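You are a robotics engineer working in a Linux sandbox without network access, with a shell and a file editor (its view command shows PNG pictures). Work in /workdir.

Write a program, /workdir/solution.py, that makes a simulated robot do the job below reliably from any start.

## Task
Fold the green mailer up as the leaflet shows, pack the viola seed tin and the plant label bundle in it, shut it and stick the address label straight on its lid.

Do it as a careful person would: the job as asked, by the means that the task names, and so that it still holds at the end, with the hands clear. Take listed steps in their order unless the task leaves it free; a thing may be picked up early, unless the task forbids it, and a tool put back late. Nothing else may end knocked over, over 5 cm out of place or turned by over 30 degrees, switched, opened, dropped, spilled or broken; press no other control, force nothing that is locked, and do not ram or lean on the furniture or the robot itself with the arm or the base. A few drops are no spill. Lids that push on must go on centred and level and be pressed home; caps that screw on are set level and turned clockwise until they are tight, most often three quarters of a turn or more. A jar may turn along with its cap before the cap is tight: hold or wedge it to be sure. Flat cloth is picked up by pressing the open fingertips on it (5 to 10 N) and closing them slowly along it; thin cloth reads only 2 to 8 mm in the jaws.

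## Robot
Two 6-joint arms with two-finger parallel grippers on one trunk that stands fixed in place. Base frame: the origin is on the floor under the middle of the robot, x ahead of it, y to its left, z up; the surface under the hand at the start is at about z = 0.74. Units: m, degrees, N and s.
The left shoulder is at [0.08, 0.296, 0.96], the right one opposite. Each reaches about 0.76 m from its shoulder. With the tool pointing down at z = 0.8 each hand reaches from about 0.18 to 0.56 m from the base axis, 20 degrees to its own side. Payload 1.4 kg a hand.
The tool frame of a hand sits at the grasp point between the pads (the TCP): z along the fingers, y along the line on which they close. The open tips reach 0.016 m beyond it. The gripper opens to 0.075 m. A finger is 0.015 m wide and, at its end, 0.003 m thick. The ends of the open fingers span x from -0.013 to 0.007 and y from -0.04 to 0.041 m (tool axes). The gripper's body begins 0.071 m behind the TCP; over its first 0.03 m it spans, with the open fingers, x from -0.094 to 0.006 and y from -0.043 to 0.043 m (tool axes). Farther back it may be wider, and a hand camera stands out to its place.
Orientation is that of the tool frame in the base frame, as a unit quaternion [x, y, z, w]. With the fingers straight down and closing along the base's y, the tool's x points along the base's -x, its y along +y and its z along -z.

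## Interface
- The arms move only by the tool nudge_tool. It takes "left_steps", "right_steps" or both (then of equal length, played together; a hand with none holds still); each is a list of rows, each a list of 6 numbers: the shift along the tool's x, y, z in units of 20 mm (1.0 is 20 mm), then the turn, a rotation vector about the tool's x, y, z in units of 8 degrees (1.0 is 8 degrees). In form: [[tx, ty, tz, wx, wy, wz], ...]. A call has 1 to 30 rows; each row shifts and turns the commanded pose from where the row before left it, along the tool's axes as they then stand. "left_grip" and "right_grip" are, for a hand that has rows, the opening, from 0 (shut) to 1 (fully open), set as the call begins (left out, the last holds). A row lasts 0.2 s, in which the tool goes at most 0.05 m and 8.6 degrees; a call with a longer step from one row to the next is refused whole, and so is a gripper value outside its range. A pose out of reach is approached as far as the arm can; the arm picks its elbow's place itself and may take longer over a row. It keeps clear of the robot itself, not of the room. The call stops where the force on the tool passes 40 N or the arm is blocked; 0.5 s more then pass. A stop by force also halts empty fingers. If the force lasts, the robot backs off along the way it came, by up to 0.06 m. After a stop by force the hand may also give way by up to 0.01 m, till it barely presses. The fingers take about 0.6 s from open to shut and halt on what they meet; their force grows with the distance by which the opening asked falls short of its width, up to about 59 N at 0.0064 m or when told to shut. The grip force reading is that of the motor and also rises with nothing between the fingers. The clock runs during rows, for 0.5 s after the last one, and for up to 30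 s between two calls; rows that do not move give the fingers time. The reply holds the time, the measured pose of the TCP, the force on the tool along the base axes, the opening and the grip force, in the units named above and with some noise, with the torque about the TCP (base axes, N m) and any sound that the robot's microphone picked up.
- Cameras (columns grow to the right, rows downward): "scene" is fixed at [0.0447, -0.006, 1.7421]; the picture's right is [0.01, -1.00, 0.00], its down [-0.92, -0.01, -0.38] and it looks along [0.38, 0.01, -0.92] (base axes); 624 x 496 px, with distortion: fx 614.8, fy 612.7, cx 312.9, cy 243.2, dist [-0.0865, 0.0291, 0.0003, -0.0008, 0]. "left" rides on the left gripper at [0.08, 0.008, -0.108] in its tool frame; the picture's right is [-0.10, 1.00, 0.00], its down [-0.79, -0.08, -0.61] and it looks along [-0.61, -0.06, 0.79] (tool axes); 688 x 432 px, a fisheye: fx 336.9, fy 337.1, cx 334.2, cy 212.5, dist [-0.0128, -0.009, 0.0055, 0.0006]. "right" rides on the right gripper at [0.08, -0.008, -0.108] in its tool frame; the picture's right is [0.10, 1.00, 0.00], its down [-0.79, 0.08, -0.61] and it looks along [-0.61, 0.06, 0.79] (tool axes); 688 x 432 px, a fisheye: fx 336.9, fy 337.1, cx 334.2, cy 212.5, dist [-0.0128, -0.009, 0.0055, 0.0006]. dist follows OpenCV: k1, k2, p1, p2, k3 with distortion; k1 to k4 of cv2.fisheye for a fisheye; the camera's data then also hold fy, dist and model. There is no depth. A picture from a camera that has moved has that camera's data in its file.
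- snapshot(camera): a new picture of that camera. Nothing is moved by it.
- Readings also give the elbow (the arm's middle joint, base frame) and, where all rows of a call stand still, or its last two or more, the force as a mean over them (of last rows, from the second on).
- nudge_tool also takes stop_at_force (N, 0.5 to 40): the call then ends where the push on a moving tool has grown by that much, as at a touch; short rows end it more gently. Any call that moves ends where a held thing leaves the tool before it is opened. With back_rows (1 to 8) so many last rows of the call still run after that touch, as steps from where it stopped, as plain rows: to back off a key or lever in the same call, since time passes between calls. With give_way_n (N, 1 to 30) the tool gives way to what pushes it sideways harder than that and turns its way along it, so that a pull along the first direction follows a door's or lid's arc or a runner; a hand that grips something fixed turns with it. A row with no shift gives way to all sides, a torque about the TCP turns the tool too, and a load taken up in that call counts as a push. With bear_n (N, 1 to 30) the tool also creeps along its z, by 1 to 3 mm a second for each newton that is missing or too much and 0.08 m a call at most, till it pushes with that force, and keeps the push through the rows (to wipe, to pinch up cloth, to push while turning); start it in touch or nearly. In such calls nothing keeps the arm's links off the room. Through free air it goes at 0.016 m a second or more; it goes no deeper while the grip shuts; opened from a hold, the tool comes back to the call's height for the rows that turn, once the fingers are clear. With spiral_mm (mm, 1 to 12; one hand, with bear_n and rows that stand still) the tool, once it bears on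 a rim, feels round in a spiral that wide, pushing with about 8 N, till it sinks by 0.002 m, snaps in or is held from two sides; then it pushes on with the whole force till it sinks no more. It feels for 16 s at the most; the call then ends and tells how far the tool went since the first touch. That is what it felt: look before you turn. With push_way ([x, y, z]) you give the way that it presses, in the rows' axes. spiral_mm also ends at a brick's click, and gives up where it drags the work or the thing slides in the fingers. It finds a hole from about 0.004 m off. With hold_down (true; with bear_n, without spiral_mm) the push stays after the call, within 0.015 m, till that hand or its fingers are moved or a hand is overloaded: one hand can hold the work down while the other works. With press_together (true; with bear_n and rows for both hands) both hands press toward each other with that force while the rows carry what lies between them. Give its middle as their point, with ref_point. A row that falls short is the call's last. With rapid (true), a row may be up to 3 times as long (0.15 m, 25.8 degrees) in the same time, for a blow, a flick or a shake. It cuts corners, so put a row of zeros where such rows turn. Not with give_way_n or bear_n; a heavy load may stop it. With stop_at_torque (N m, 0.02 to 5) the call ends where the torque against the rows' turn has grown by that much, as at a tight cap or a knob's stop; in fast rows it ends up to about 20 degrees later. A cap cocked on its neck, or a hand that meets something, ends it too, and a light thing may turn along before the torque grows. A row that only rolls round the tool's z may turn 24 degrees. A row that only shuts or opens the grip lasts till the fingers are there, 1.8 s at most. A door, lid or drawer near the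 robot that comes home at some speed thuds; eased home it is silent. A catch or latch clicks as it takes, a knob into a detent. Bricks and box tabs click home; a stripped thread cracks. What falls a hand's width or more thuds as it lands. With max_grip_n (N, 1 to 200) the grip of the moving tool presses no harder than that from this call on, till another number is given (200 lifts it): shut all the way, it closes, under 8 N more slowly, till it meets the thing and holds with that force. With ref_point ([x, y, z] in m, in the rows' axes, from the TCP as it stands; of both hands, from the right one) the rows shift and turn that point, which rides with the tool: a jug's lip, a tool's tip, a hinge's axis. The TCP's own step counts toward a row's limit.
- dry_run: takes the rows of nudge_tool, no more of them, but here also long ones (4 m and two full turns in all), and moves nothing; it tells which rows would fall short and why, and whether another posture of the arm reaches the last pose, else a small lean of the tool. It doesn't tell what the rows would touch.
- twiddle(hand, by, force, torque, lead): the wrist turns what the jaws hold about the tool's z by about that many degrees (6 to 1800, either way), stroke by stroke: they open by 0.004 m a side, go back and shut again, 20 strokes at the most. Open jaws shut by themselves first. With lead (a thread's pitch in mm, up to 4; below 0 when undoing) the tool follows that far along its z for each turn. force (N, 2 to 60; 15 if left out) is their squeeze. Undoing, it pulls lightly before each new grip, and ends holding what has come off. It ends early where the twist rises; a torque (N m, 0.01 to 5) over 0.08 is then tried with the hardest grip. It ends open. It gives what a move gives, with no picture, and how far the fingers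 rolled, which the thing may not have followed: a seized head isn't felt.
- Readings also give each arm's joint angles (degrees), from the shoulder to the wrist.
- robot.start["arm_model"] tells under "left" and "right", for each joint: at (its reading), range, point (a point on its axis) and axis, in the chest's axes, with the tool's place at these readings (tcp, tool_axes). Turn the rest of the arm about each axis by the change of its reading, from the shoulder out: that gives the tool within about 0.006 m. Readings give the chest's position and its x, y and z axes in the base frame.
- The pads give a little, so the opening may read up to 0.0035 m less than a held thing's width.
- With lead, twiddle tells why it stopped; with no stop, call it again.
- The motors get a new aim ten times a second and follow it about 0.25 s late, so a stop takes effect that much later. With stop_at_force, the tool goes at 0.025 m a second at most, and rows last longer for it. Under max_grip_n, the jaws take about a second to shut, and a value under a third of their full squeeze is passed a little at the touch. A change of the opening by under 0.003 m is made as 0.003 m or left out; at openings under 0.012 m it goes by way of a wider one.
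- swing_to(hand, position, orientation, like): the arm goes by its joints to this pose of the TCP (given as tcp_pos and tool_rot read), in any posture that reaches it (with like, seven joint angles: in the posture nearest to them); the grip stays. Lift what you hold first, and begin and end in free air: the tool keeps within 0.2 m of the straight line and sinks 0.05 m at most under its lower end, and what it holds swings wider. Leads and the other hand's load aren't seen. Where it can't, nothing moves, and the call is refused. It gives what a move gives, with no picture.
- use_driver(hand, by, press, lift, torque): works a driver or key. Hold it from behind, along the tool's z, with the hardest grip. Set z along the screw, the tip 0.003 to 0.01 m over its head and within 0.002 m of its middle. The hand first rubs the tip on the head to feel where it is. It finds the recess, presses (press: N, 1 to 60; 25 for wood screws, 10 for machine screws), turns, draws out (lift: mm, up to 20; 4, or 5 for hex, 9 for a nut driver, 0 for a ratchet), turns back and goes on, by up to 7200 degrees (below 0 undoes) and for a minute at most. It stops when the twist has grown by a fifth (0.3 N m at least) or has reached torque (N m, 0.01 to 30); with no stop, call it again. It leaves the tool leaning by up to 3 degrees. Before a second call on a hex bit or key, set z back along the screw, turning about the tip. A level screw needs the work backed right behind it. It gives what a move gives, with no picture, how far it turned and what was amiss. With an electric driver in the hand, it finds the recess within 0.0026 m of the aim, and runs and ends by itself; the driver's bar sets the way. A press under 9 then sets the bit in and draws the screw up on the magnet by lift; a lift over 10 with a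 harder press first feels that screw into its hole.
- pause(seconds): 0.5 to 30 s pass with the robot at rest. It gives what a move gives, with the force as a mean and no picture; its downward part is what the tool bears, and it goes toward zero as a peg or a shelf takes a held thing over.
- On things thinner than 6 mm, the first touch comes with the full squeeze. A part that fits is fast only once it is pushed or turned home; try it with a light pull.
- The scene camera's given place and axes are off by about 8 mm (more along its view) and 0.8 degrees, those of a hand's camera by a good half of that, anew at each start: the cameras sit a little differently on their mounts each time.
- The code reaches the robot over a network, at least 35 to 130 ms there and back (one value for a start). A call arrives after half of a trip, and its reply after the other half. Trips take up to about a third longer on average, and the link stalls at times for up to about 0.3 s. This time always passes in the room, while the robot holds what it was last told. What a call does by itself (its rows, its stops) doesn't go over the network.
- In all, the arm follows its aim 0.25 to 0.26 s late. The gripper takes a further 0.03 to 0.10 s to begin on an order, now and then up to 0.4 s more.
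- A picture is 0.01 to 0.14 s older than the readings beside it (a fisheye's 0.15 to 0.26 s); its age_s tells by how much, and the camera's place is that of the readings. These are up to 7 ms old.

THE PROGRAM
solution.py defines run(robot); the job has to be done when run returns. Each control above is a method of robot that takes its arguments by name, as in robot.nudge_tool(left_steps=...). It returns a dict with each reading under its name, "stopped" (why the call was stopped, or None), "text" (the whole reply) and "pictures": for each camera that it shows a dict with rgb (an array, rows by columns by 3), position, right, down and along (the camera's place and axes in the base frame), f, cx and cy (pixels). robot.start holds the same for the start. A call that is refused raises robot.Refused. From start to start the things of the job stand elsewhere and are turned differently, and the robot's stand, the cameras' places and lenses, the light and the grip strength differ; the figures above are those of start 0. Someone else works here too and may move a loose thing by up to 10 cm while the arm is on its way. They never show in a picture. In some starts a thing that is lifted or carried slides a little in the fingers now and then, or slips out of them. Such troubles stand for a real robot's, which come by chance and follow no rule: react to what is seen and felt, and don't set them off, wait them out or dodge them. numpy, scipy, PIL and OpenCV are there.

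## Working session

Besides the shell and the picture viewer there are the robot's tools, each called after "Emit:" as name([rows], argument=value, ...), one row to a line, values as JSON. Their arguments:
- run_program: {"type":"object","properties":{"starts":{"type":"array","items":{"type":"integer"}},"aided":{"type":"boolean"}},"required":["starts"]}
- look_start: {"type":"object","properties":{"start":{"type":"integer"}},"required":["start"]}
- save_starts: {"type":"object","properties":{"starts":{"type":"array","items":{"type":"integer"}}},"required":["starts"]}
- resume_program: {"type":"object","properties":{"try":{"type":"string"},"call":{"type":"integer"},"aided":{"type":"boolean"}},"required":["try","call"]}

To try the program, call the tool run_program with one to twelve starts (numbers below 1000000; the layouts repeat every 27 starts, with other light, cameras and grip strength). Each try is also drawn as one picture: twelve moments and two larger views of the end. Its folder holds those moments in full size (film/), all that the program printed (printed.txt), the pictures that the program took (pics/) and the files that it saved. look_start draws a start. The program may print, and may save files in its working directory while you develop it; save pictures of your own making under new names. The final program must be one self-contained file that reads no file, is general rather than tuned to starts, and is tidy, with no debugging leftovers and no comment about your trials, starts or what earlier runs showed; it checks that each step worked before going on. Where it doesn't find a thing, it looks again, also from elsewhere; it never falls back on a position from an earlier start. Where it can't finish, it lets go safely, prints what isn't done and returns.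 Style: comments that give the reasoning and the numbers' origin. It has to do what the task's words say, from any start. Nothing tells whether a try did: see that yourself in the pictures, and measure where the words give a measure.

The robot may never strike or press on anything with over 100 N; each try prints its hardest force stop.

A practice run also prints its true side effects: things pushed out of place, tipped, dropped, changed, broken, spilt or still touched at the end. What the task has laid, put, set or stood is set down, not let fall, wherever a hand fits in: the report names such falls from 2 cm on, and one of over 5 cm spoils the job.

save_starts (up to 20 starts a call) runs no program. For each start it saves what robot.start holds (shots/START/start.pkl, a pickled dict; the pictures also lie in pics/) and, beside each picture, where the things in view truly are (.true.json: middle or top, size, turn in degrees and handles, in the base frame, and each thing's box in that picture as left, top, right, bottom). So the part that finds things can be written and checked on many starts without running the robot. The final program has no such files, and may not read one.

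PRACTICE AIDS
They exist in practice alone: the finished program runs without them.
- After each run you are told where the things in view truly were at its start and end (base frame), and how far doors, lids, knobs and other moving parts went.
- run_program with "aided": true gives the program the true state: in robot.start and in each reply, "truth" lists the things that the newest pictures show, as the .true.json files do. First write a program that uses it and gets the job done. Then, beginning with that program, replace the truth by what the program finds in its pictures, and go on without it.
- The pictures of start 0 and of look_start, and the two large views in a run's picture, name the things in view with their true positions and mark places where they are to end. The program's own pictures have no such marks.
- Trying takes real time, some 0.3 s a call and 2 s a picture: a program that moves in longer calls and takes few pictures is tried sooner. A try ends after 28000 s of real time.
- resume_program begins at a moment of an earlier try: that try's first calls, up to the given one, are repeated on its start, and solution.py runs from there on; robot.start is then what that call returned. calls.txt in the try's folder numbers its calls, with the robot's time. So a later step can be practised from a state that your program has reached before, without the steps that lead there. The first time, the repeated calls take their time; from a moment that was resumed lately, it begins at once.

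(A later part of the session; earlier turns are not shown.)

```bash
cd /workdir && cat src/7_fold.py
```

```text
# ---------------------------------------------------------------------------- folding

PAD = vec(5, OPEN / 2, 16)  # the front corner of the outer finger's pad, with the jaws open
READY = To(vec(-20, 195, 120), leaning(10, -25))  # beside the mailer, with all of it in view
OVERLOOK = To(vec(-15, 180, 190), leaning(0, -25, -90))  # from there the front wall is not seen edge-on
SIDE_HOLD = To(vec(-15, 89.5, 30), leaning(40, 0))  # leaning well clear of the upright lid


def finger(offset):
    """The end of the finger that stands this far out along the closing line."""
    return vec(-3, offset, 16)


def jaws_on(panel, u, v, approach, flip=1, **angles):
    """Jaws on a panel's point, coming from a given direction."""
    return spot(panel, u, v, **angles), pointing(-unit(approach), -flip * facing(panel, **angles))


def flap_in_line(parent, approach, **angles):
    """The angle at which a side flap of that panel points along the approach."""
    return np.degrees(np.arctan2(approach @ facing(parent, **angles), approach[1]))


class Holder(Surveyor):
    """Holding the mailer still, and shifting it."""

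    def stand_by(self, arms, place):
        """Near the chest, or when much turned, the mailer's own frame would be a poor guide."""
        x, y, yaw = self.mailer.pose
        frame = flat_frame(max(x, 350), y, np.clip(yaw, -15, 15))
        self.move({arm: [place._replace(push=0)] for arm in arms}, frame=frame, stride=35, still=AT_REST // 2)
        for arm in arms:
            if norm(self.at(arm, frame=frame) - place.point) > 6:  # the count of the command has gone astray
                self.settle(arm)
                self.go(arm, place, frame=frame)

    def ready(self, *arms):
        self.stand_by(arms, READY)

    def side_views(self, *arms):
        """Pictures from above the side walls; the hands end ready."""
        self.ready(*arms)
        self.stand_by(arms, OVERLOOK)
        pictures = [self.picture(arm.name) for arm in arms]
        self.ready(*arms)
        return pictures

    def pin(self, arm, u, v, turn, force, gap=41, via=()):
        """Press the card on the table with both fingertips; one alone would let it swivel."""
        if arm.push.any():
            self.unpin(arm)
        self.go(arm, *via, To(vec(u, v, 28), turn), gap=gap, stride=30)
        self.go(arm, To(vec(u, v, 11)), To(vec(u, v, 3), rows=3), To(push=-force * Z, rows=5))
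        self.look()
        self.check(norm(self.at(arm)[:2] - (u, v)) < 20, 'the mailer was not under the hand')

    def unpin(self, arm, *then):
        self.go(arm, To(push=0), To(self.aimed_at(arm) + 24 * Z), *then)

    def hold_floor(self, arm, u=8, v=33, turn=leaning(34, -6), gap=41):
        """In over the side, between the ears, leaning away from the upright lid."""
        self.pin(arm, u, v, turn, 13, gap, via=[To(vec(-30, 150, 100), turn), To(vec(u - 28, v, 90))])

    def leave_floor(self, arm):
        self.unpin(arm, To(vec(-20, 45, 90)), To(vec(-25, 150, 105)))
        self.ready(arm)

    def grip_side(self, arm):
        """Pinch a finished side wall, which is 9 mm thick."""
        self.go(arm, To(SIDE_HOLD.point + vec(-40, 0, 70), SIDE_HOLD.turn), gap=36, stride=30)
        self.go(arm, To(SIDE_HOLD.point + vec(-10, 0, 30)), SIDE_HOLD, stride=12, still=1)
        self.pinch(arm, 40, between=(6, 13))

    def hold_side(self, arm):
        self.grip_side(arm)
        self.go(arm, To(push=-14 * Z))
        self.look()

    def leave_side(self, arm):
        point = self.at(arm)
        self.go(arm, To(point + 3 * Z, push=0, rows=3))
        self.go(arm, To(rows=2), To(vec(point[0] - 30, point[1], 95)), gap=30)
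        self.ready(arm)

    def slide(self, arm, pose):
        """Move the tray by a side wall."""
        self.stand_by([self.other(arm)], READY._replace(point=READY.point + norm(pose[:2] - self.mailer.pose[:2]) * Y))
        self.grip_side(arm)
        point, turn = arm.local(arm.true_pose(arm.q), self.mailer.frame, TIP)
        self.mailer = Mailer(pose, self.mailer.angles)
        self.go(arm, To(point + 2 * Z, turn), stride=15, still=1)
        self.leave_side(arm)
        self.ready(self.other(arm))
        self.look()

    def drag(self, grip, lean, pose):
        """Slide the blank under a fingertip on each side. It trails, so the hands go a little farther."""
        (origin, axes), goal = self.mailer.frame, flat_frame(*pose)
        ends = {arm: arm.mirror @ axes.T @ (goal[0] + goal[1] @ arm.mirror @ grip - origin) for arm in self.arms}
        rows = 4 + int(max(norm(end - grip) for end in ends.values()) / 12)
        turn = leaning(lean, -20, -80)
        self.move({arm: [To(grip + vec(0, 30, 80), turn), To(grip + 30 * Z)] for arm in ends}, gap=0, stride=35)
        self.move({arm: [To(grip + 11 * Z), To(grip + 3 * Z, rows=2), To(push=-6 * Z)] for arm in ends})
        self.move({arm: [To(push=3.5 * unit(end - grip) - 6 * Z),
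                         To(end + 7 * unit(end - grip) + 3 * Z, arm.mirror @ axes.T @ goal[1] @ arm.mirror @ turn, rows=rows),
                         To(rows=2), To(end + 3 * Z, push=-4 * Z), To(push=0), To(end + 40 * Z)] for arm, end in ends.items()})
        self.mailer = Mailer(pose, self.mailer.angles)
        self.ready(*self.arms)
        self.look()

    def ways_to_shift(self):
        """Each is a method and its arguments, to which the new pose is to be added."""
        if self.mailer.angles['lid'] > 80:
            return [(Holder.drag, vec(0, 62, 61), lean) for lean in (0, 18)]
        finished = [(Holder.slide, arm) for arm in self.arms if arm.own('outer') in self.locked]
        back = self.mailer.angles['back']
        grips = [(vec(0, 135, 0), lean) for lean in (0, 18) if lean or back < 60]
        grips += [(vec(82, 112, 0), lean) for lean in (0, 18) if back < 8]
        return finished or [(Holder.drag, *grip) for grip in grips]


class Folder(Holder):
    """The folds. Card springs back to about 0.6 of the farthest it was held for 15 s, so each
    crease is taken far past its place and held there."""

    def prise(self, arm, panel, u, edge, lean, shares, farthest, thrust, lift):
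        """Card that lies flat cannot be pinched. Pushed against its cut edge, a pad has friction
        enough to lift it and set a first fold. shares say how the creases split that fold."""
        helper = self.other(arm)
        bearing = helper.push[2] * Z
        self.go(arm, To(vec(u, edge + 30, 90)), To(vec(u, edge + 10, 30), leaning(lean, -14, 15)), tip=PAD, gap=OPEN, stride=30)
        self.go(arm, To(vec(u, edge + 4, 7)), To(vec(u, edge + 4, -1), push=-2 * Z, rows=3), tip=PAD, still=1)
        self.expect(arm, **{name: 0.45 * share * farthest for name, share in shares.items()})
        # The fingertip may stick on the table short of the edge; too hard a push makes it jump over.
        for force in (3, 5, 7, 9):
            self.move({arm: [To(vec(u, edge - 3, -1), push=vec(0, -force, -2.5), rows=3)],
                       helper: [To(push=bearing - force / 3 * Y, rows=3)]}, tip=PAD, still=1)
            if self.at(arm, PAD)[1] < edge - 1 - 0.45 * force:  # the arm bends 0.45 mm a newton unread
                break
        self.mark(f'edge{force}')
        self.move({arm: [To(push=vec(0, -thrust, -2), rows=3)], helper: [To(push=bearing - thrust / 2 * Y, rows=3)]}, tip=PAD)
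        # From 30 degrees on friction matters less and less, and the thrust fades.
        slopes = np.arange(0, farthest + 1, 7)
        thrusts = thrust * np.interp(slopes, (35, 80), (1, 0.3))
        self.move({arm: [To(spot(panel, u, edge, 0, **{name: share * a for name, share in shares.items()}) - 3 * Z,
                            push=about(X, a) @ vec(0, -t, lift), rows=1) for a, t in zip(slopes, thrusts)],
                   helper: [To(push=bearing - t * np.cos(np.radians(a)) / 2 * Y, rows=1) for a, t in zip(slopes, thrusts)]},
                  tip=PAD)
        self.mark('prised')
        self.move({arm: [To(self.at(arm, PAD) + vec(0, 20, 12), push=0), To(vec(u, edge + 25, 85))],
                   helper: [To(push=bearing, rows=2)]}, tip=PAD)
        self.look()

    def edge_height(self, arm, panel, u, edge):
        return spot(panel, u, edge, 0, **self.angles(arm))[2]

    def prise_up(self, arm, panel, u, edge, *how):
        """Until a finger fits under the edge."""
        for shift in (0, -6, 6, 0):
            if self.edge_height(arm, panel, u, edge) < 14:
                self.prise(arm, panel, u + shift, edge, *how)
        self.check(self.edge_height(arm, panel, u, edge) >= 14, f'the {arm.own(panel)} flap would not lift')

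    def grip_flap(self, arm, grip, edge, squeeze, gap=24):
        """Bring the lower finger in under the edge of a prised flap, then pinch it."""
        lower = TIP - gap / 2 * np.sign(grip.turn[2, 1]) * Y
        under = vec(edge[0], edge[1] + 3, max(edge[2] - 12, 7))
        end = grip.point + grip.turn @ (lower - TIP)
        self.go(arm, To(under + vec(0, 22, 45), grip.turn), To(under + vec(0, 10, 5)), tip=lower, gap=gap)
        self.go(arm, To(under), To(np.r_[end[:2], max(end[2], 6)]), tip=lower, stride=8, still=1)
        self.pinch(arm, squeeze, grip._replace(rows=3))

    def grip_raised(self, arm, grip, squeeze, gap, away, middle):
        """Along the fingers onto a flap that stands clear of the table. It need not lie in line
        with them: the jaws pass on both sides of its middle and bend it into line as they shut."""
        _, closing, fingers = grip.turn.T
        astride = grip.point + closing * (closing @ (middle - grip.point))
        self.go(arm, To(astride - away * fingers, grip.turn), gap=gap)
        self.go(arm, To(astride), stride=11, still=1)
        self.pinch(arm, squeeze, grip._replace(rows=3))

    def let_go(self, arm, gap, away):
        point, turn = arm.local(arm.aim, self.mailer.frame, TIP)
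        self.go(arm, To(rows=2), To(point - away * turn[:, 2]), gap=gap)

    # ------------------------------------------------------------------------ back and front walls

    @staticmethod
    def on_wing(wall, push=None, slant=-0.1, lid=-3):
        """Jaws on the lid's wing, whose crease turns as the wall rises so that the wrist need not."""
        angles, approach = dict(back=wall, lid=lid), unit(vec(slant, 0.8, 0.6))
        return To(*jaws_on('wing', 170, 102, approach, wing=flap_in_line('lid', approach, **angles), **angles), push)

    def grip_wing(self, arm, squeeze=22):
        now = self.angles(arm)
        self.grip_raised(arm, self.on_wing(now['back'], slant=0, lid=now['lid']), squeeze, 41, 75, spot('wing', 175, 118, **now))
        return now['back']

    def lift_back_wall(self, arm):
        """By the lid's wing, which is a long lever: 3.3 N there yields the wall's crease."""
        helper, wall = self.other(arm), self.angles(arm)['back']
        if wall > 35:
            return
        if wall < 8 and self.edge_height(arm, 'wing', 178, 133.7) < 14:
            self.pin(helper, 150, 40, leaning(15, -25, -90), 18, gap=30, via=[To(vec(60, 100, 90))])
            self.prise_up(arm, 'wing', 178, 133.7, 15, dict(wing=1), 77, 13, 4)
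        self.pin(helper, 5, 45, leaning(22, -8, -90), 17, gap=0)
        if wall < 8:
            self.grip_flap(arm, self.on_wing(0, lid=0), spot('wing', 175, 133.7, 0, **self.angles(arm)), 22)
        else:
            self.grip_wing(arm)
        self.expect(arm, back=48, wing=12)
        self.go(arm, *[self.on_wing(a, min(3.3, a / 4) * facing('back', back=a)) for a in np.linspace(wall, 98, 14)[1:]],
                stride=10)
        self.hold_still(arm, 8)
        self.go(arm, *[self.on_wing(a, (a - 56) / 13 * facing('back', back=a)) for a in np.linspace(98, 56, 6)])
        self.let_go(arm, 45, 60)
        self.unpin(helper, To(vec(-10, 120, 80)))
        self.ready(*self.arms)
        self.confirm(arm, back=30)

    def overfold_back_wall(self, arm):
        """The lid comes down over the floor, so the helper holds its own side flap. The push goes
        downward as soon as it can, which keeps the blank from turning."""
        def pressing(wall, share=1.0):
            across = 3.3 * facing('back', back=wall)
            down = -3.5 / max(0.58, abs(np.cos(np.radians(wall)))) * Z
            return self.on_wing(wall, share * (across + np.clip((wall - 95) / 25, 0, 1) * (down - across)), slant=0)

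        helper = self.other(arm)
        self.pin(helper, 10, 140, leaning(12, -30), 17, gap=0)
        wall = self.grip_wing(arm)
        self.expect(arm, back=88, lid=4, wing=-4, back_ear=-15, back_ear_r=-15)
        self.go(arm, *[pressing(a, min(1, (a - wall) / 40)) for a in np.linspace(wall, 166, 17)[1:]], stride=10, still=1)
        self.hold_still(arm, 20)
        self.go(arm, *[pressing(a, (a - 98) / 68) for a in np.linspace(166, 98, 10)])
        self.let_go(arm, 45, 60)
        self.unpin(helper)
        self.ready(*self.arms)
        self.confirm(arm, back=78)

    @staticmethod
    def on_ear(wall, flip=1, slant=0.0):
        approach = unit(vec(slant, 0.8, 0.6))
        return To(*jaws_on('front_ear', -88, 108, approach, flip, front=wall,
                           front_ear=flap_in_line('front', approach, front=wall)))

    def grip_ear(self, arm, *how):
        now = self.angles(arm)
        self.grip_raised(arm, self.on_ear(now['front'], *how), 50, 38, 55, spot('front_ear', -88, 122, **now))
        return now['front']

    def lift_front_wall(self, arm):
        """By its ear. The wrist's roll ends at 104 degrees."""
        wall = self.angles(arm)['front']
        if wall < 15:
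            self.grip_flap(arm, self.on_ear(0), spot('front_ear', -85, 138, 0, **self.angles(arm)), 50)
        else:
            self.grip_ear(arm)
        self.expect(arm, front=50, front_ear=25)
        self.go(arm, *[self.on_ear(a, slant=max(0, a - 80) / 200) for a in np.linspace(wall, 104, 14)[1:]], stride=10, still=1)
        self.hold_still(arm, 0.5)
        self.go(arm, *[self.on_ear(a) for a in np.linspace(90, 56, 5)])
        self.let_go(arm, 34, 55)
        self.confirm(arm, front=35)

    def fold_front_wall(self, arm):
        """Once it is lifted, the same hold with the hand half a turn back takes the wall as far as it goes."""
        helper = self.other(arm)
        if self.angles(arm)['front'] < 15 and self.edge_height(arm, 'front_ear', -78, 138) < 14:
            self.pin(helper, -76, 108, leaning(16, -20, -90), 14, gap=26)  # in line with the thrust
            self.prise_up(arm, 'front_ear', -78, 138, 10, dict(front_ear=1), 77, 10, 2.5)
            self.unpin(helper)
        self.hold_floor(helper, 18, 40, leaning(27, 0), OPEN)
        if self.angles(arm)['front'] < 35:
            self.lift_front_wall(arm)
        wall = self.grip_ear(arm, -1, -0.15)
        self.expect(arm, front=85, front_ear=0)
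        self.go(arm, *[self.on_ear(a, -1, -0.15) for a in np.linspace(wall, 160, 14)[1:]], stride=10, still=1)
        self.hold_still(arm, 20)
        self.go(arm, *[self.on_ear(a, -1, -0.15) for a in np.linspace(160, 97, 8)[1:]])
        self.let_go(arm, 45, 60)
        self.ready(arm)
        self.leave_floor(helper)
        self.confirm(arm, *self.side_views(*self.arms), front=72)

    # ------------------------------------------------------------------------ ears

    def fold_ear(self, arm, wall):
        """Sweep the ear round with the shut fingertips until it nearly lies on its wall."""
        ear, lean = wall + '_ear', min(self.angles(arm)[wall], 82)  # the first touch pushes the wall out
        # At the back, the lean keeps the hand's body from getting behind the lid's wing.
        u, turn, farthest, force = (78.5, leaning(38, -35, 25), 168, 2.5) if wall == 'back' else (-78.5, leaning(0, -22), 152, 2)

        def behind(angle, share=0.0, radius=34, off=5):
            angles = {wall: lean, ear: angle}
            return To(spot(ear, u, EAR_V + radius, -off, **angles), turn, share * force * facing(ear, **angles))

        first = min(-15, self.angles(arm)[ear])  # the wall's overfold has bent it back
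        outside = behind(first, 0, 75, 12)
        self.go(arm, To(outside.point + 50 * Z, turn), outside, behind(first, 0, 34, 12), gap=0)
        self.expect(arm, **{wall: 72, ear: 95})
        self.go(arm, *[behind(a, 1) for a in np.linspace(10, farthest, 15)], still=1)
        self.mark(ear)
        self.wait(15)
        clear = behind(80, 0, 34, 25)
        self.go(arm, *[behind(a, (a - 90) / 75) for a in np.linspace(farthest, 90, 5)], clear,
                To(clear.point + vec(-20 * (u > 0), 30, 50)))
        self.confirm(arm, *self.side_views(arm), **{ear: 78})

    def fold_ears(self, arm):
        self.hold_floor(self.other(arm))
        for wall in ('front', 'back'):
            if self.angles(arm)[wall + '_ear'] < 78:
                self.fold_ear(arm, wall)
        self.leave_floor(self.other(arm))

    # ------------------------------------------------------------------------ side walls

    def seat_front_wall(self, arm):
        """A folded crease stays anywhere within some 20 degrees, and the ears' sweep pushed it out."""
        def outside(wall, force=0):
            return To(spot('front', -98.5, 62, -5, front=wall), leaning(15, -20), force * X)

        start = outside(min(75, self.angles(arm)['front']) - 25)
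        self.expect(arm, front=86)
        self.go(arm, To(start.point + vec(0, 30, 60), start.turn), start, outside(80, 1), outside(95, 2), gap=0, still=1)
        self.mark('seat')
        self.go(arm, To(start.point + 10 * X, push=0), To(start.point + vec(0, 40, 60)), READY)

    def seat_back_wall(self, arm):
        """By the wing, and a little short of upright, which keeps the wing out of the side flap's way."""
        now = self.angles(arm)
        self.grip_wing(arm, 50)
        if now['wing'] > 8:
            self.expect(arm, wing=-4)
            self.go(arm, *[self.on_wing(now['back'], 0, slant, now['lid']) for slant in (0.25, 0.5, 0.65)], stride=6, still=1)
            self.hold_still(arm, 8)
        self.expect(arm, back=83)
        self.go(arm, self.on_wing(91, facing('back', back=91), 0.1, 4), stride=6, still=2)
        self.mark('seat')
        self.go(arm, self.on_wing(83, 0, 0.1, 5), stride=6)
        self.let_go(arm, 30, 70)
        self.ready(arm)

    def push_lid_back(self, arm):
        """Once a side wall holds the back wall, a push on the wing bends both it and the lid backward."""
        now = self.angles(arm)

        def before(share, force, off=4):
            angles = dict(back=88, lid=now['lid'] - share * (now['lid'] + 22), wing=now['wing'] - share * (now['wing'] + 25))
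            return To(spot('wing', 170, 107, THICKNESS + off, **angles), leaning(28, -22), -force * facing('wing', **angles))

        start = before(0, 0, 20)
        self.go(arm, To(start.point + vec(-15, 25, 55), start.turn), start, gap=0)
        self.expect(arm, lid=-2, wing=-6)
        self.go(arm, *[before(share, 5 * share) for share in np.linspace(0.2, 1, 5)], still=1)
        self.mark('lid')
        self.wait(8)
        # Outward first: a finger that has slid off the wing's end would pull it forward again.
        self.go(arm, before(0.8, 0), To(before(0.8, 0).point + vec(0, 50, 15)), To(vec(20, 165, 130)), READY)

    def make_way(self, arm):
        """The ears only lie level, under the side wall's fold, while their walls are near upright.
        And the side flap, which reaches to u = 50, has to rise in front of the wing."""
        for _ in range(3 * (self.angles(arm)['outer'] < 70)):
            now, fixed = self.angles(arm), self.other(arm).own('outer') in self.locked
            in_the_way = spot('wing', 173, 133.7, **now)[0] < 54
            needs = [(self.seat_front_wall, now['front'] < 84 and not fixed),
                     (self.seat_back_wall, (now['back'] < 80 or in_the_way) and not fixed),
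                     (self.push_lid_back, in_the_way and fixed)]
            if not any(needed for _, needed in needs):
                return
            for remedy, needed in needs:
                if needed:
                    remedy(arm)
            self.look()

    def raise_side(self, arm):
        """Curl the rim up, pinch it and stand the whole flap up, which folds the outer wall's foot."""
        def on_rim(outer, curl, force=0):
            angles = dict(outer=outer, top=curl / 2, inner=curl / 2)
            point, turn = jaws_on('inner', 0, 200, folded('inner', angles)[1][:, 1], **angles)
            return To(point, turn @ about(Y, -22), force * facing('outer', **angles))

        # The two creases at the wall's top are half as stiff as its foot's, so they take most of it.
        self.prise_up(arm, 'inner', -6, RIM_V, 22, dict(outer=0.16, top=0.42, inner=0.42), 84, 8, 2.2)
        now = self.angles(arm)
        if self.edge_height(arm, 'inner', 0, RIM_V) > 42:
            outer, curl = now['outer'], min(now['top'] + now['inner'], 110 - now['outer'])
            grip = on_rim(outer, curl)._replace(point=spot('inner', 0, 200, **now))
            self.grip_raised(arm, grip, 30, 38, 50, spot('inner', 0, 210, **now))
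        else:
            outer, curl, grip = 0, 36, on_rim(0, 36)
            self.go(arm, To(vec(-8, 245, 70), grip.turn), To(vec(-8, 245, 30)), To(vec(-8, 235, 9)), To(vec(0, 203, 9), rows=3),
                    tip=TIP - 19 * np.sign(grip.turn[2, 1]) * Y, gap=38)
            self.go(arm, grip._replace(rows=3), still=1)
            self.pinch(arm, 30)
        self.expect(arm, outer=38, top=10, inner=8, wing=now['wing'])
        self.go(arm, *[on_rim(outer + t * (88 - outer), np.interp(t, [0, 0.57, 1], [curl, 0.4 * curl, 6]), 2)
                       for t in np.linspace(0, 1, 12)[1:]], still=1)
        self.hold_still(arm, 0.5)
        self.go(arm, *[on_rim(a, 12) for a in (75, 62, 52)])
        self.let_go(arm, 50, 50)
        self.confirm(arm, outer=30)

    def roll_side(self, arm):
        """The inner finger pushes the flap upright and bends it over; then the jaws straddle the wall,
        slide down it and squeeze it double, and a push down clicks the tabs into the floor."""
        def behind(outer, curl, force=3):
            angles = dict(outer=outer, top=curl - 15, inner=15)
            return To(spot('inner', 0, INNER_V + 18, -3, **angles), leaning(31, -28), force * facing('inner', **angles))

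        now = self.angles(arm)
        curl = np.clip(now['top'] + now['inner'] - 10, 17, 90)
        start = behind(min(50, now['outer'] + 4), curl)
        self.go(arm, To(start.point + vec(0, 45, 50), start.turn), To(start.point + vec(0, 30, -5)),
                To(start.point + vec(0, 5, -3)), tip=finger(-26.5), gap=49.5)
        self.expect(arm, outer=90, top=82, inner=98)
        self.go(arm, *[behind(a, curl + 3) for a in (55, 70, 85, 92)], *[behind(92, a, 5.5) for a in np.linspace(curl, 105, 6)[1:]],
                tip=finger(-26.5), still=1)
        self.mark('arc')
        self.go(arm, To(vec(0, 94, 48), leaning(31, -20), vec(0, -1, -3), 3), tip=finger(18), gap=36, still=1)
        self.go(arm, To(vec(0, 95, 24), leaning(31, -6), vec(0, -1, -2), 4), To(vec(0, 95, 17), leaning(31, 0), 0, 2),
                tip=finger(18), still=1)
        self.mark('down')
        for squeeze in (12, 12, 18):
            self.go(arm, To(vec(0, 90, 15), rows=3), gap=0, still=5)
            self.mark('squeezed')
            # A hard squeeze locks the layers by friction. Jaws that have jammed do not take a new limit.
            self.go(arm, gap=0, squeeze=squeeze, still=2)
            for force in (10, 16, 22):
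                if arm.squeeze < 25 and self.sounds.count('click') < 2:
                    self.go(arm, To(vec(0, 90, 14), push=-force * Z, rows=2), still=1)
                    self.mark(force)
            if self.sounds.count('click') >= 2:
                break
            self.go(arm, To(push=0))
            self.go(arm, To(rows=2), To(vec(0, 90, 18)), gap=12.5)
        self.leave_side(arm)

    def press_side(self, arm):
        """Tabs that have caught but not clicked go home under a push on the wall's inner top edge."""
        top = vec(-8, 87.5, 63)
        self.go(arm, To(top + vec(-15, 30, 50), leaning(20, -5, -90)), To(top + 12 * Z), gap=0)
        self.go(arm, To(top, rows=3))
        for force in (12, 20):
            self.go(arm, To(push=-force * Z, rows=4), still=1)
            self.mark(f'press{force}')
        self.unpin(arm, To(top + vec(-20, 60, 50)))
        self.ready(arm)

    def lock_side(self, arm):
        def standing():
            now = self.angles(arm)
            return now['outer'] > 80 and now['top'] + now['inner'] > 160

        self.sounds = ''
        if not standing():
            self.roll_side(arm)
        if self.sounds.count('click') < 2:
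            self.confirm(arm, *self.side_views(arm))
            self.check(standing(), f'the {arm.name} wall sprang open again')
            self.press_side(arm)
            self.check('click' in self.sounds, f'the tabs of the {arm.name} wall did not click')
        self.lock(arm, outer=90, top=82, inner=98, front_ear=90, back_ear=90)

    def fold_side(self, arm):
        helper = self.other(arm)
        if self.angles(arm)['outer'] < 22 and min(self.angles(arm)[ear] for ear in ('front_ear', 'back_ear')) < 65:
            self.fold_ears(arm)
        if helper.own('outer') in self.locked:
            self.hold_side(helper)
        else:
            self.hold_floor(helper)
        if self.angles(arm)['outer'] < 30:
            self.make_way(arm)
            self.raise_side(arm)
        self.make_way(arm)
        if helper.own('outer') not in self.locked:  # on the floor it would be in the way
            self.pin(helper, 0, 130, leaning(32, -12), 12, via=[To(vec(-25, 40, 90)), To(vec(-25, 130, 90))])
            self.make_way(arm)  # its wrist may have brushed the lid
        self.lock_side(arm)
        if helper.own('outer') in self.locked:
            self.leave_side(helper)
        else:
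            self.unpin(helper)
            self.ready(helper)
        self.look()
```

```bash
cd /workdir && cat src/5_watch.py src/6_survey.py; cat harness.py
```

```text
# ---------------------------------------------------------------------------- following the mailer

def misfit(mailer, pictures, reach):
    """Counts the edge points farther than about reach from the model, and the model's points on background."""
    total, dots = 0.0, mailer.dots()
    for picture in pictures:
        match = match_edges(mailer, picture, picture.eye, picture.axes)
        squares = (match.gap / np.where(match.firm, reach, 0.6 * reach)) ** 2
        total += np.where(match.firm, 1, 0.4) @ (squares / (1 + squares)) + 2 * picture.lookup(picture.background, dots).sum()
    return total


def explained(mailer, pictures):
    """The share of the outline in all pictures that the model accounts for."""
    matches = [match_edges(mailer, picture, picture.eye, picture.axes) for picture in pictures]
    hits = np.concatenate([(abs(m.gap) < 3 + m.depth / 250)[m.firm] for m in matches])
    return hits.sum() / max(len(hits), 60)


def refit(before, pictures, expected, locked, unsure=False):
    """Creases just worked on may be anywhere from where they were to beyond where they are
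    expected, and after a mishap any crease may be anywhere. They are scanned through that span,
    and then everything is polished together."""
    if unsure:
        expected = {**before.angles, **expected}
    if before.angles['back'] > 45:  # the upright lid sways at any touch, and its end is far out
        expected = {'lid': before.angles['lid'], **expected}
    doubts = {crease: 20 if crease in expected else 4 for crease in CREASES if crease not in locked}
    spans = {crease: (0, 90) if unsure else sorted((before.angles[crease], expected[crease]))
             for crease in doubts if crease in expected}

    def cost(mailer, reach):
        return misfit(mailer, pictures, reach) + sum(abs(mailer.angles[c] - expected[c]) for c in spans) / 10

    def scan(mailer, reach):
        for crease, (low, high) in spans.items():
            tries = [mailer.with_angles(**{crease: angle}) for angle in np.arange(low - 15, high + 25, 6)]
            mailer = min([mailer] + tries, key=lambda m: cost(m, reach))
        return mailer

    def polish(mailer, reaches):
        mailer = fit_mailer(mailer, pictures, (20, 20, 10), doubts, (0.8, 0.2), reaches).mailer
        # Seen edge-on, a wall could lean inward by any amount, but it never rests beyond upright.
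        return mailer.with_angles(**{wall: min(mailer.angles[wall], 92) for wall in ('front', 'back')})

    starts = [before.with_angles(**expected), before][:1 + (len(spans) > 1)]
    rough = [polish(scan(start, 7), (16, 10, 7)) for start in starts]
    return polish(scan(min(rough, key=lambda m: cost(m, 4)), 3.5), (7, 5, 3, 2))


class Watcher(Rig):
    """Keeps the mailer's pose and crease angles up to date."""

    def __init__(self, robot):
        super().__init__(robot)
        self.locked = set()  # creases that can no longer move, or no longer be seen
        self.expected = {}  # creases worked on since the last look, and where they should be now

    def angles(self, arm):
        """The crease angles, with this arm's side under the left side's names."""
        return {name: self.mailer.angles[arm.own(name)] for name in CREASES if not name.endswith('_r')}

    def lock(self, arm, **angles):
        angles = {arm.own(name): angle for name, angle in angles.items()}
        self.mailer = self.mailer.with_angles(**angles)
        self.locked = self.locked | set(angles)

    def expect(self, arm, **angles):
        self.expected = {**self.expected, **{arm.own(name): angle for name, angle in angles.items()}}

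    def look(self, *more, unsure=False):
        """Refit the mailer to new pictures. An arm that pushes bends unread, so its camera is left out."""
        cameras = ['scene'] + [arm.name for arm in self.arms if not arm.push.any()]
        self.pictures = [*map(self.picture, cameras), *more]
        self.mailer, self.expected = self.track(self.pictures, self.expected, unsure), {}

    def confirm(self, arm, *more, **least):
        """Look, and make sure that these creases are folded at least so far."""
        self.look(*more)
        for name, angle in least.items():
            self.check(self.angles(arm)[name] >= angle, f'the crease {arm.own(name)} is at {self.angles(arm)[name]:.0f} degrees')

    def track(self, pictures, expected, unsure):
        mailer = refit(self.mailer, pictures, expected, self.locked, unsure)
        if explained(mailer, pictures) < 0.7:  # it may have been moved: up to 10 cm, and turned
            poses = self.mailer.pose + grid(*[np.arange(-132, 133, 12)] * 2, np.arange(-36, 37, 6))
            moved = Mailer(search_pose(self.mailer.with_angles(**expected), pictures, poses)[0].pose, self.mailer.angles)
            mailer = min(mailer, refit(moved, pictures, expected, self.locked), key=lambda m: misfit(m, pictures, 4))
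        return mailer


# ---------------------------------------------------------------------------- the rest of the table

# patches are the rectangles that one sees from above, outermost first, with their colours. sure
# is the correlation that a clear view of the thing passes and nothing else on the table reaches.
Thing = namedtuple('Thing', 'name length width height sure patches')
TIN = Thing('viola seed tin', 85, 55, 17, 0.66, (
    (105, 75, (0.75, 0.75, 0.78)), (86, 56, (0.65, 0.55, 1.15)), (77, 47, (1.8, 1.85, 1.95)), (66, 24, (1.45, 1.45, 1.65))))
BUNDLE = Thing('plant label bundle', 120, 22, 16, 0.7, (
    (140, 46, (0.85, 0.85, 0.85)), (112, 23, (1.6, 1.5, 1.28)), (43, 23, (1.3, 1.05, 0.6))))
LABEL = Thing('address label', 85, 60, 75, 0.8, ((105, 100, (0.4, 0.45, 0.55)), (85, 60, (1.5, 1.6, 1.8))))
# Brightness, then two colour differences. These count for more, since shadows leave them alone.
OPPONENTS = np.array([[1, 1, 1], [5, 0, -5], [4, -8, 4]], np.float32).T

Sighting = namedtuple('Sighting', 'score frame shift yaw')  # the last two on the plane that was searched


def ticks(span, step):
    count = int(span / step / 2)
    return step * np.arange(-count, count + 1)


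def template(thing, step):
    along, across = (ticks(side, step) for side in thing.patches[0][:2])
    image = np.zeros((len(along), len(across), 3)) + thing.patches[0][2]
    for length, width, colour in thing.patches[1:]:
        cover = np.outer(*(np.clip((side / 2 - abs(t)) / step + 0.5, 0, 1) for side, t in ((length, along), (width, across))))
        image += cover[..., None] * (colour - image)
    return image.astype(np.float32) @ OPPONENTS


def locate(thing, picture, plane, reach):
    """What looks most like the thing, lying on that plane within reach of its origin. By
    correlation from coarse to fine."""
    colours, (origin, axes), yaw = picture.colours() @ OPPONENTS, plane, 0
    centre = origin + thing.height * axes[:, 2]
    for step, reach, turns in ((3, reach, ticks(180, 8)), (1, 6, ticks(12, 2)), (0.5, 2, ticks(3, 0.3))):
        model, found = template(thing, step), []
        along, across = (ticks(side + 2 * reach, step) for side in thing.patches[0][:2])
        flat = grid(along, across, [0]).reshape(len(along), len(across), 3)
        for turn in yaw + turns:
            points = centre + flat @ (axes @ about(Z, turn)).T
            view = cv2.remap(colours, picture.pixels(points).astype(np.float32), None, cv2.INTER_LINEAR)
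            scores = np.nan_to_num(cv2.matchTemplate(view, model, cv2.TM_CCOEFF_NORMED))
            row, column = np.unravel_index(scores.argmax(), scores.shape)
            found.append((scores.max(), turn, points[row + len(model) // 2, column + model.shape[1] // 2]))
        score, yaw, centre = max(found, key=lambda f: f[0])
    centre, yaw = centre - thing.height * axes[:, 2], (yaw + 90) % 180 - 90
    return Sighting(score, (centre, axes @ about(Z, yaw)), (centre - origin) @ axes, yaw)


class Room:
    """A map of the table: its edge, and what stands on it in three classes of height."""

    STEP = 5
    CELLS = np.stack(np.meshgrid(np.arange(110, 820, STEP), np.arange(-620, 620, STEP), TABLE_Z, indexing='ij'), -1)[:, :, 0]

    def __init__(self, pictures):
        """The pictures show the flat blank, which counts as bare table."""
        self.times_bare = sum(self.shown(picture, picture.table | picture.mailer) for picture in pictures)
        bare = ndimage.binary_opening(sum(self.shown(picture, picture.table) for picture in pictures) >= 2, iterations=4)
        hull = cv2.convexHull(cv2.findNonZero(bare.astype(np.uint8)))
        self.top = cv2.fillConvexPoly(np.zeros(bare.shape, np.uint8), hull, 1) > 0
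        self.outside = self.distances(self.top)
        self.places, self.obstacles = {}, {}

    def shown(self, picture, mask):
        """The cells that show within a mask, slivers aside."""
        return picture.lookup(cv2.morphologyEx(mask.astype(np.uint8), cv2.MORPH_OPEN, np.ones((7, 7))), self.CELLS).astype(int)

    def distances(self, inside):
        """From that region to each cell; negative within."""
        if not inside.any():
            return np.full(inside.shape, 1000.0)
        return self.STEP * (ndimage.distance_transform_edt(~inside) - ndimage.distance_transform_edt(inside) - 0.5 + inside)

    def under(self, thing, length, width, shift=0):
        if thing not in self.places:
            return np.zeros_like(self.top)
        origin, axes = self.places[thing]
        return (abs((self.CELLS - origin) @ axes - shift * X)[..., :2] < (length / 2, width / 2)).all(-1)

    def update(self, pictures):
        self.times_bare += sum(self.shown(picture, picture.table) for picture in pictures)
        covered = ndimage.binary_opening((self.times_bare < 2) & (self.outside < -10), iterations=2)
        # The feeder stands behind and under the label, which sticks to whatever brushes it.
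        feeder = self.distances(self.under(LABEL, 130, 122, 37) | self.under(LABEL, LABEL.length + 16, LABEL.width + 16))
        low = covered | self.under(TIN, TIN.length, TIN.width) | self.under(BUNDLE, BUNDLE.length, BUNDLE.width)
        # The table shows again behind what lies flat, but not behind a standing leaflet.
        tall = ndimage.binary_propagation(self.CELLS[..., 0] > 780, mask=covered & (feeder > 35)) & covered
        self.obstacles = {25: self.distances(low), LABEL.height: feeder, 400: self.distances(tall)}

    def lookup(self, field, points):
        cells = np.rint((points[..., :2] - self.CELLS[0, 0, :2]) / self.STEP).astype(int)
        return field[np.clip(cells[..., 0], 0, len(field) - 1), np.clip(cells[..., 1], 0, field.shape[1] - 1)]

    def clearance(self, points, credit=0):
        """From each point to the nearest obstacle. All but the low ones may be credited with more."""
        fields = self.lookup(np.stack(list(self.obstacles.values()), -1), points)
        heights = np.array(list(self.obstacles))
        return (np.maximum(fields, points[..., 2:] - TABLE_Z - heights + credit) + credit * (heights > 25)).min(-1)


class Surveyor(Watcher):
    """Knows where the loose things lie."""

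    def __init__(self, robot):
        super().__init__(robot)
        self.room, self.pictures = None, []
        self.loose = [TIN, BUNDLE, LABEL]

    def hand_for(self, thing):
        return self.right if thing is LABEL else self.left

    def notice(self, thing, pictures, reach=None):
        """Note where the thing is, from the first picture that shows it: within reach of where it
        was, or else anywhere on its hand's side of the table."""
        centre = self.room.places[thing][0] if reach else self.hand_for(thing).mirror @ vec(430, 270, 0)
        for picture in pictures:
            if picture.arm in (None, self.hand_for(thing)):
                sighting = locate(thing, picture, flat_frame(*centre[:2], 0), reach or 330)
                if sighting.score > thing.sure:
                    self.room.places[thing] = sighting.frame
                    return True
        return False

    def sight_at(self, thing, pictures, point, reach, turn=np.eye(3)):
        """The best sighting on a plane that is given in the mailer's frame."""
        origin, axes = self.mailer.frame
        return max((locate(thing, picture, (origin + axes @ point, axes @ turn), reach) for picture in pictures),
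                   key=lambda sighting: sighting.score)

    def search(self, thing):
        """Look from one place after another, high enough to pass over the open lid's wings."""
        arm = self.hand_for(thing)
        for x, y in ((260, 340), (420, 330), (500, 420), (330, 480), (480, 270), (260, 200)):
            self.go(arm, To(vec(x, y, 200), leaning(25 * (x > 400), 0)), frame=flat_frame(0, 0, 0), gap=OPEN, stride=35,
                    still=AT_REST)
            if self.notice(thing, [self.picture(arm.name), self.picture('scene')]):
                return
        raise Trouble(f'the {thing.name} was not found')

    def survey(self):
        pictures = self.calibrate()
        self.room, self.pictures = Room(pictures), pictures[-1:]
        for thing in self.loose:
            if not self.notice(thing, sorted(pictures[::-1], key=lambda picture: picture.fisheye)[:10]):
                self.search(thing)
                self.park(self.hand_for(thing))
        self.room.update(self.pictures)

    def hover(self, thing, approach):
        """Bring the hand over the thing and look again just before touching it: it may have been moved."""
        arm = self.hand_for(thing)
        for _ in range(4):
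            origin, axes = self.room.places[thing]
            approach((origin, axes))
            if not self.notice(thing, [self.picture(arm.name)], 140):
                self.search(thing)
                continue
            self.mark(f'hover {(self.room.places[thing][0] - origin) @ axes} {self.room.places[thing][1][:, 0] @ axes[:, 1]:.2f}')
            if norm(self.room.places[thing][0] - origin) < 15 and abs(self.room.places[thing][1][:, 0] @ axes[:, 1]) < 0.17:
                new = self.room.places[thing]
                return new[0], new[1] @ about(Z, 180 * (new[1][:, 0] @ axes[:, 0] < 0))
        raise Trouble(f'the {thing.name} could not be made out from close by')


"dev harness: logging, checkpoints, truth"
import sys,os,pickle,time,traceback,numpy as np
sys.path.insert(0,'/workdir')
import main
from main import *
np.set_printoptions(suppress=True,linewidth=200,precision=1)
SHORT={'fw':'front','bw':'back','l':'lid','tf':'tuck'}
for c,s in(('l',''),('r','_r')):
    for k,v in dict(fe='front_ear',be='back_ear',lw='wing',ow='outer',wt='top',iw='inner').items(): SHORT[c+k]=v+s
LONG={v:k for k,v in SHORT.items()}
import box
MID={SHORT.get(k,'floor'):v for k,v in box.MID.items()}
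def brief(an,low=2.5): return ' '.join(f'{LONG[k]}={v:.0f}' for k,v in an.items() if abs(v)>=low)
class Spy:
    def __init__(s,robot):
        s.robot=robot;s.start=robot.start;s.Refused=robot.Refused;s.n=0;s.T={};s.age={};s.f=open('log.txt','w');s.logs=[];s.upd(robot.start);s.clock=0;s.looks=[]
    def say(s,*a): print(*a,file=s.f,flush=True)
    def upd(s,r):
        for t in r.get('truth',[]): s.T[t['name']]=t;s.age[t['name']]=s.n
    def __getattr__(s,name):
        def f(**k):
            try: r=getattr(s.robot,name)(**k)
            except s.robot.Refused as e: s.n+=1;s.say('  ! refused',s.n,name,str(e)[:150]);raise
            s.n+=1
            if name=='snapshot': s.upd(r)
            s.clock=r.get('clock',s.clock)
            for l in r['text'].split('\n'):
                if any(w in l for w in('heard','reach','short','stopped','leant','thud')): s.say('  !',s.n,l[:130])
            s.logs.append((name,k,{a:b for a,b in r.items() if a!='pictures'},s.n));return r
        return f
    def mailer(s,prior,age=3):
        "true mailer from the middles of its panels; unseen creases keep the prior"
        an=dict(prior.angles);obs={};known=set()
        for n,t in s.T.items():
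            if s.n-s.age[n]<age and n.startswith('green mailer') and 'inside' not in n and 'centre' in t:
                k=SHORT.get(''.join(w[0] for w in n.split()[2:]),'floor');obs[k]=np.array(t['centre'])*1000
                if 'now' in t: an[k]=t['now'];known.add(k)
        if len(obs)<2: return prior,known
        free=[k for k in CREASES if k not in known];a0=np.array([an[k] for k in free],float)
        def res(x):
            a=dict(an,**dict(zip(free,x[3:])));o,R=flat_frame(*x[:3])
            return np.r_[np.concatenate([R@spot(k,*MID[k],**a)+o-p for k,p in obs.items()]),(x[3:]-a0)*0.01]
        x=least_squares(res,np.r_[prior.pose,a0]).x
        return Mailer(x[:3],dict(an,**dict(zip(free,x[3:])))),known
def slim(p):
    "a picture small enough to keep"
    q=Picture.__new__(Picture);q.__dict__.update({k:v for k,v in p.__dict__.items() if k in('focal','middle','fisheye','lens','eye','axes','told','table_colour')})
    return dict(q.__dict__,raw=cv2.imencode('.png',p.raw)[1],arm=p.arm.name if p.arm else None)
def unslim(d):
    p=Picture(dict(f=d['focal'][0],fy=d['focal'][1],cx=d['middle'][0],cy=d['middle'][1],model='fisheye' if d['fisheye'] else '',dist=d['lens'],position=d['eye']/1000,right=d['axes'][:,0],down=d['axes'][:,1],along=d['axes'][:,2],rgb=cv2.imdecode(d['raw'],1)),d['table_colour'])
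    p.raw=cv2.imdecode(d['raw'],1);p.arm=d['arm'];return p
def dev(cls,cheat=True,marks=True):
    class Dev(cls):
        def picture(s,camera,shot=None):
            shot=shot or s.call('snapshot',camera=camera)['pictures'][camera]
            p=super().picture(camera,shot);p.raw=shot['rgb'];return p
        def true(s,age=3):
            s.truth,s.known=s.robot.mailer(getattr(s,'truth',s.mailer),age);return s.truth
        def track(s,pictures,spans,unsure):
            true=s.true(3);prior=s.mailer;t=time.time()
            m=true if cheat else super().track(pictures,spans,unsure)
            s.robot.looks.append(dict(n=s.robot.n,pictures=[slim(p) for p in pictures],spans=spans,prior=(prior.pose,prior.angles),true=(true.pose,true.angles),known=s.known,got=(m.pose,m.angles),locked=set(s.locked)))
            if not hasattr(s,'bias'): s.bias=m.pose-true.pose
            e=m.pose-true.pose-s.bias;bad=' '.join(f'{LONG[k]}={m.angles[k]:.0f}({true.angles[k]:.0f})' for k in CREASES if k in s.known and k not in s.locked and abs(m.angles[k]-true.angles[k])>6)
            s.robot.say(s.robot.n,'LOOK',np.round(m.pose).astype(int),s.changed(m.angles),*(['POSE',e] if norm(e*[1,1,2])>3.5 else []),*(['ERR',bad] if bad else []),*([f'ex {x:.2f}'] if (x:=explained(m,pictures))<0.85 else []))
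            return m
        def true_frame(s,name,z=TABLE_Z):
            t=s.robot.T[name];c=np.array(t['centre'])*1000
            return flat_frame(c[0],c[1],t['yaw']+(0 if t['size'][0]>t['size'][1] else 90),z)
        def tell(s,*names):
            o,ax=s.true().frame
            for n in names:
                t=s.robot.T[n];s.robot.say('     ',n,(np.array(t['centre'])*1000-o)@ax,'yaw',round(t['yaw']-s.truth.pose[2],1),'tilt',t['tilt'],'age',s.robot.n-s.robot.age[n])
        def changed(s,an):
            old=getattr(s,'said',{});new={k:v for k,v in an.items() if abs(v-old.get(k,0))>=2.5};s.said={**old,**new}
            return brief(new,0)
        def mark(s,tag):
            if not marks: return
            s.robot.snapshot(camera='scene');t=s.true(1);b=getattr(s,'bias',np.zeros(3));d=s.mailer.frame[1].T@(t.frame[0]+b*[1,1,0]-s.mailer.frame[0])
            hands=' '.join(f"{a.name[0].upper()}{np.round(s.at(a)).astype(int)}{np.round(s.at(a)-s.aimed_at(a)).astype(int)}g{a.gap:.1f}" for a in s.arms if s.at(a)[1]<185 or s.at(a)[2]<100)
            s.robot.say(s.robot.n,' ',tag,s.changed({k:t.angles[k] for k in s.known}),'| d',np.round(d[:2]),round(t.pose[2]+b[2]-s.mailer.pose[2]),hands)
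    return Dev
def save(job,name):
    d={k:v for k,v in job.__dict__.items() if k!='robot' and not callable(v)}
    pickle.dump((d,job.robot.n),open(f'{name}.ck','wb'));job.robot.say('== checkpoint',name,'call',job.robot.n,'clock',job.robot.clock)
def load(cls,robot,f):
    import glob
    job=cls.__new__(cls);d,n=pickle.load(open(glob.glob(f)[0],'rb'));job.__dict__.update(d);job.robot=robot;robot.n=n
    for a in job.arms: a.read(robot.start)
    job.choice=getattr(job,'choice',0);job.pictures=[p for p in job.pictures if hasattr(p,'edges')]
    return job
def guard(spy,f):
    try: f()
    except Exception: spy.say(traceback.format_exc()[-700:])
    finally: pickle.dump(spy.logs,open('logs.pkl','wb'));pickle.dump(spy.looks,open('looks.pkl','wb'))
LACKS=['card','path','floor']+[a+b for a in 'LR' for b in('j0','j1','j2','j3','j4','j5','chest','room','edge')]
def lacks(n,i):
    names=['card','floor']+[a+b for a in 'LR' for b in('j0','j1','j2','j3','j4','j5','chest','room','motor','lid','edge')]
    return ' '.join(f'{k}={v:.0f}' for k,v in zip(names,n.lacks[:,i]) if v>=1.5)
class Stop(Exception): pass
def devjob(marks=True,until=None,troubles=99):
    class J(dev(Job,False,marks)):
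        def planned(s,n,pose,x):
            if n is None: s.robot.say('   plan ->',pose,*(['for',x] if norm(pose-x) else []))
            elif n.costs(pose[None],x)[0]>4: s.robot.say('   plan',pose.round(),lacks(n,0))
        def attempt(s,title,*a,**k):
            i=len(s.done)
            if until is not None and i>until: raise Stop
            if i: save(s,f's{i}',title)
            return super().attempt(title,*a,**k)
        def report(s,text):
            s.robot.say(s.robot.n,'TROUBLE',text);print(s.robot.n,text);s.ntroubles=getattr(s,'ntroubles',0)+1
            if s.ntroubles>troubles: raise Stop
    return J
def save(job,name,title=''):
    d={k:v for k,v in job.__dict__.items() if k not in('robot','ntroubles') and not callable(v)}
    d['pictures']=d.get('pictures',[])[:1]
    pickle.dump((d,job.robot.n),open(f'{name}.ck','wb'));job.robot.say('==',name,title,'call',job.robot.n,'clock',job.robot.clock,'MB',__import__('resource').getrusage(0).ru_maxrss//1024)
def guard(spy,f):
    try: f()
    except Stop: pass
    except Exception: spy.say(traceback.format_exc()[-700:]);print('CRASH')
    finally: pickle.dump(spy.logs,open('logs.pkl','wb'));pickle.dump(spy.looks,open('looks.pkl','wb'))
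def full(robot,ck=None,**k):
    spy=Spy(robot);J=devjob(**k)
    def f():
        j=load(J,spy,f'/workdir/runs/{ck[0]}*/{ck[1]}.ck') if ck else J(spy)
        j.finish()
    guard(spy,f)
```

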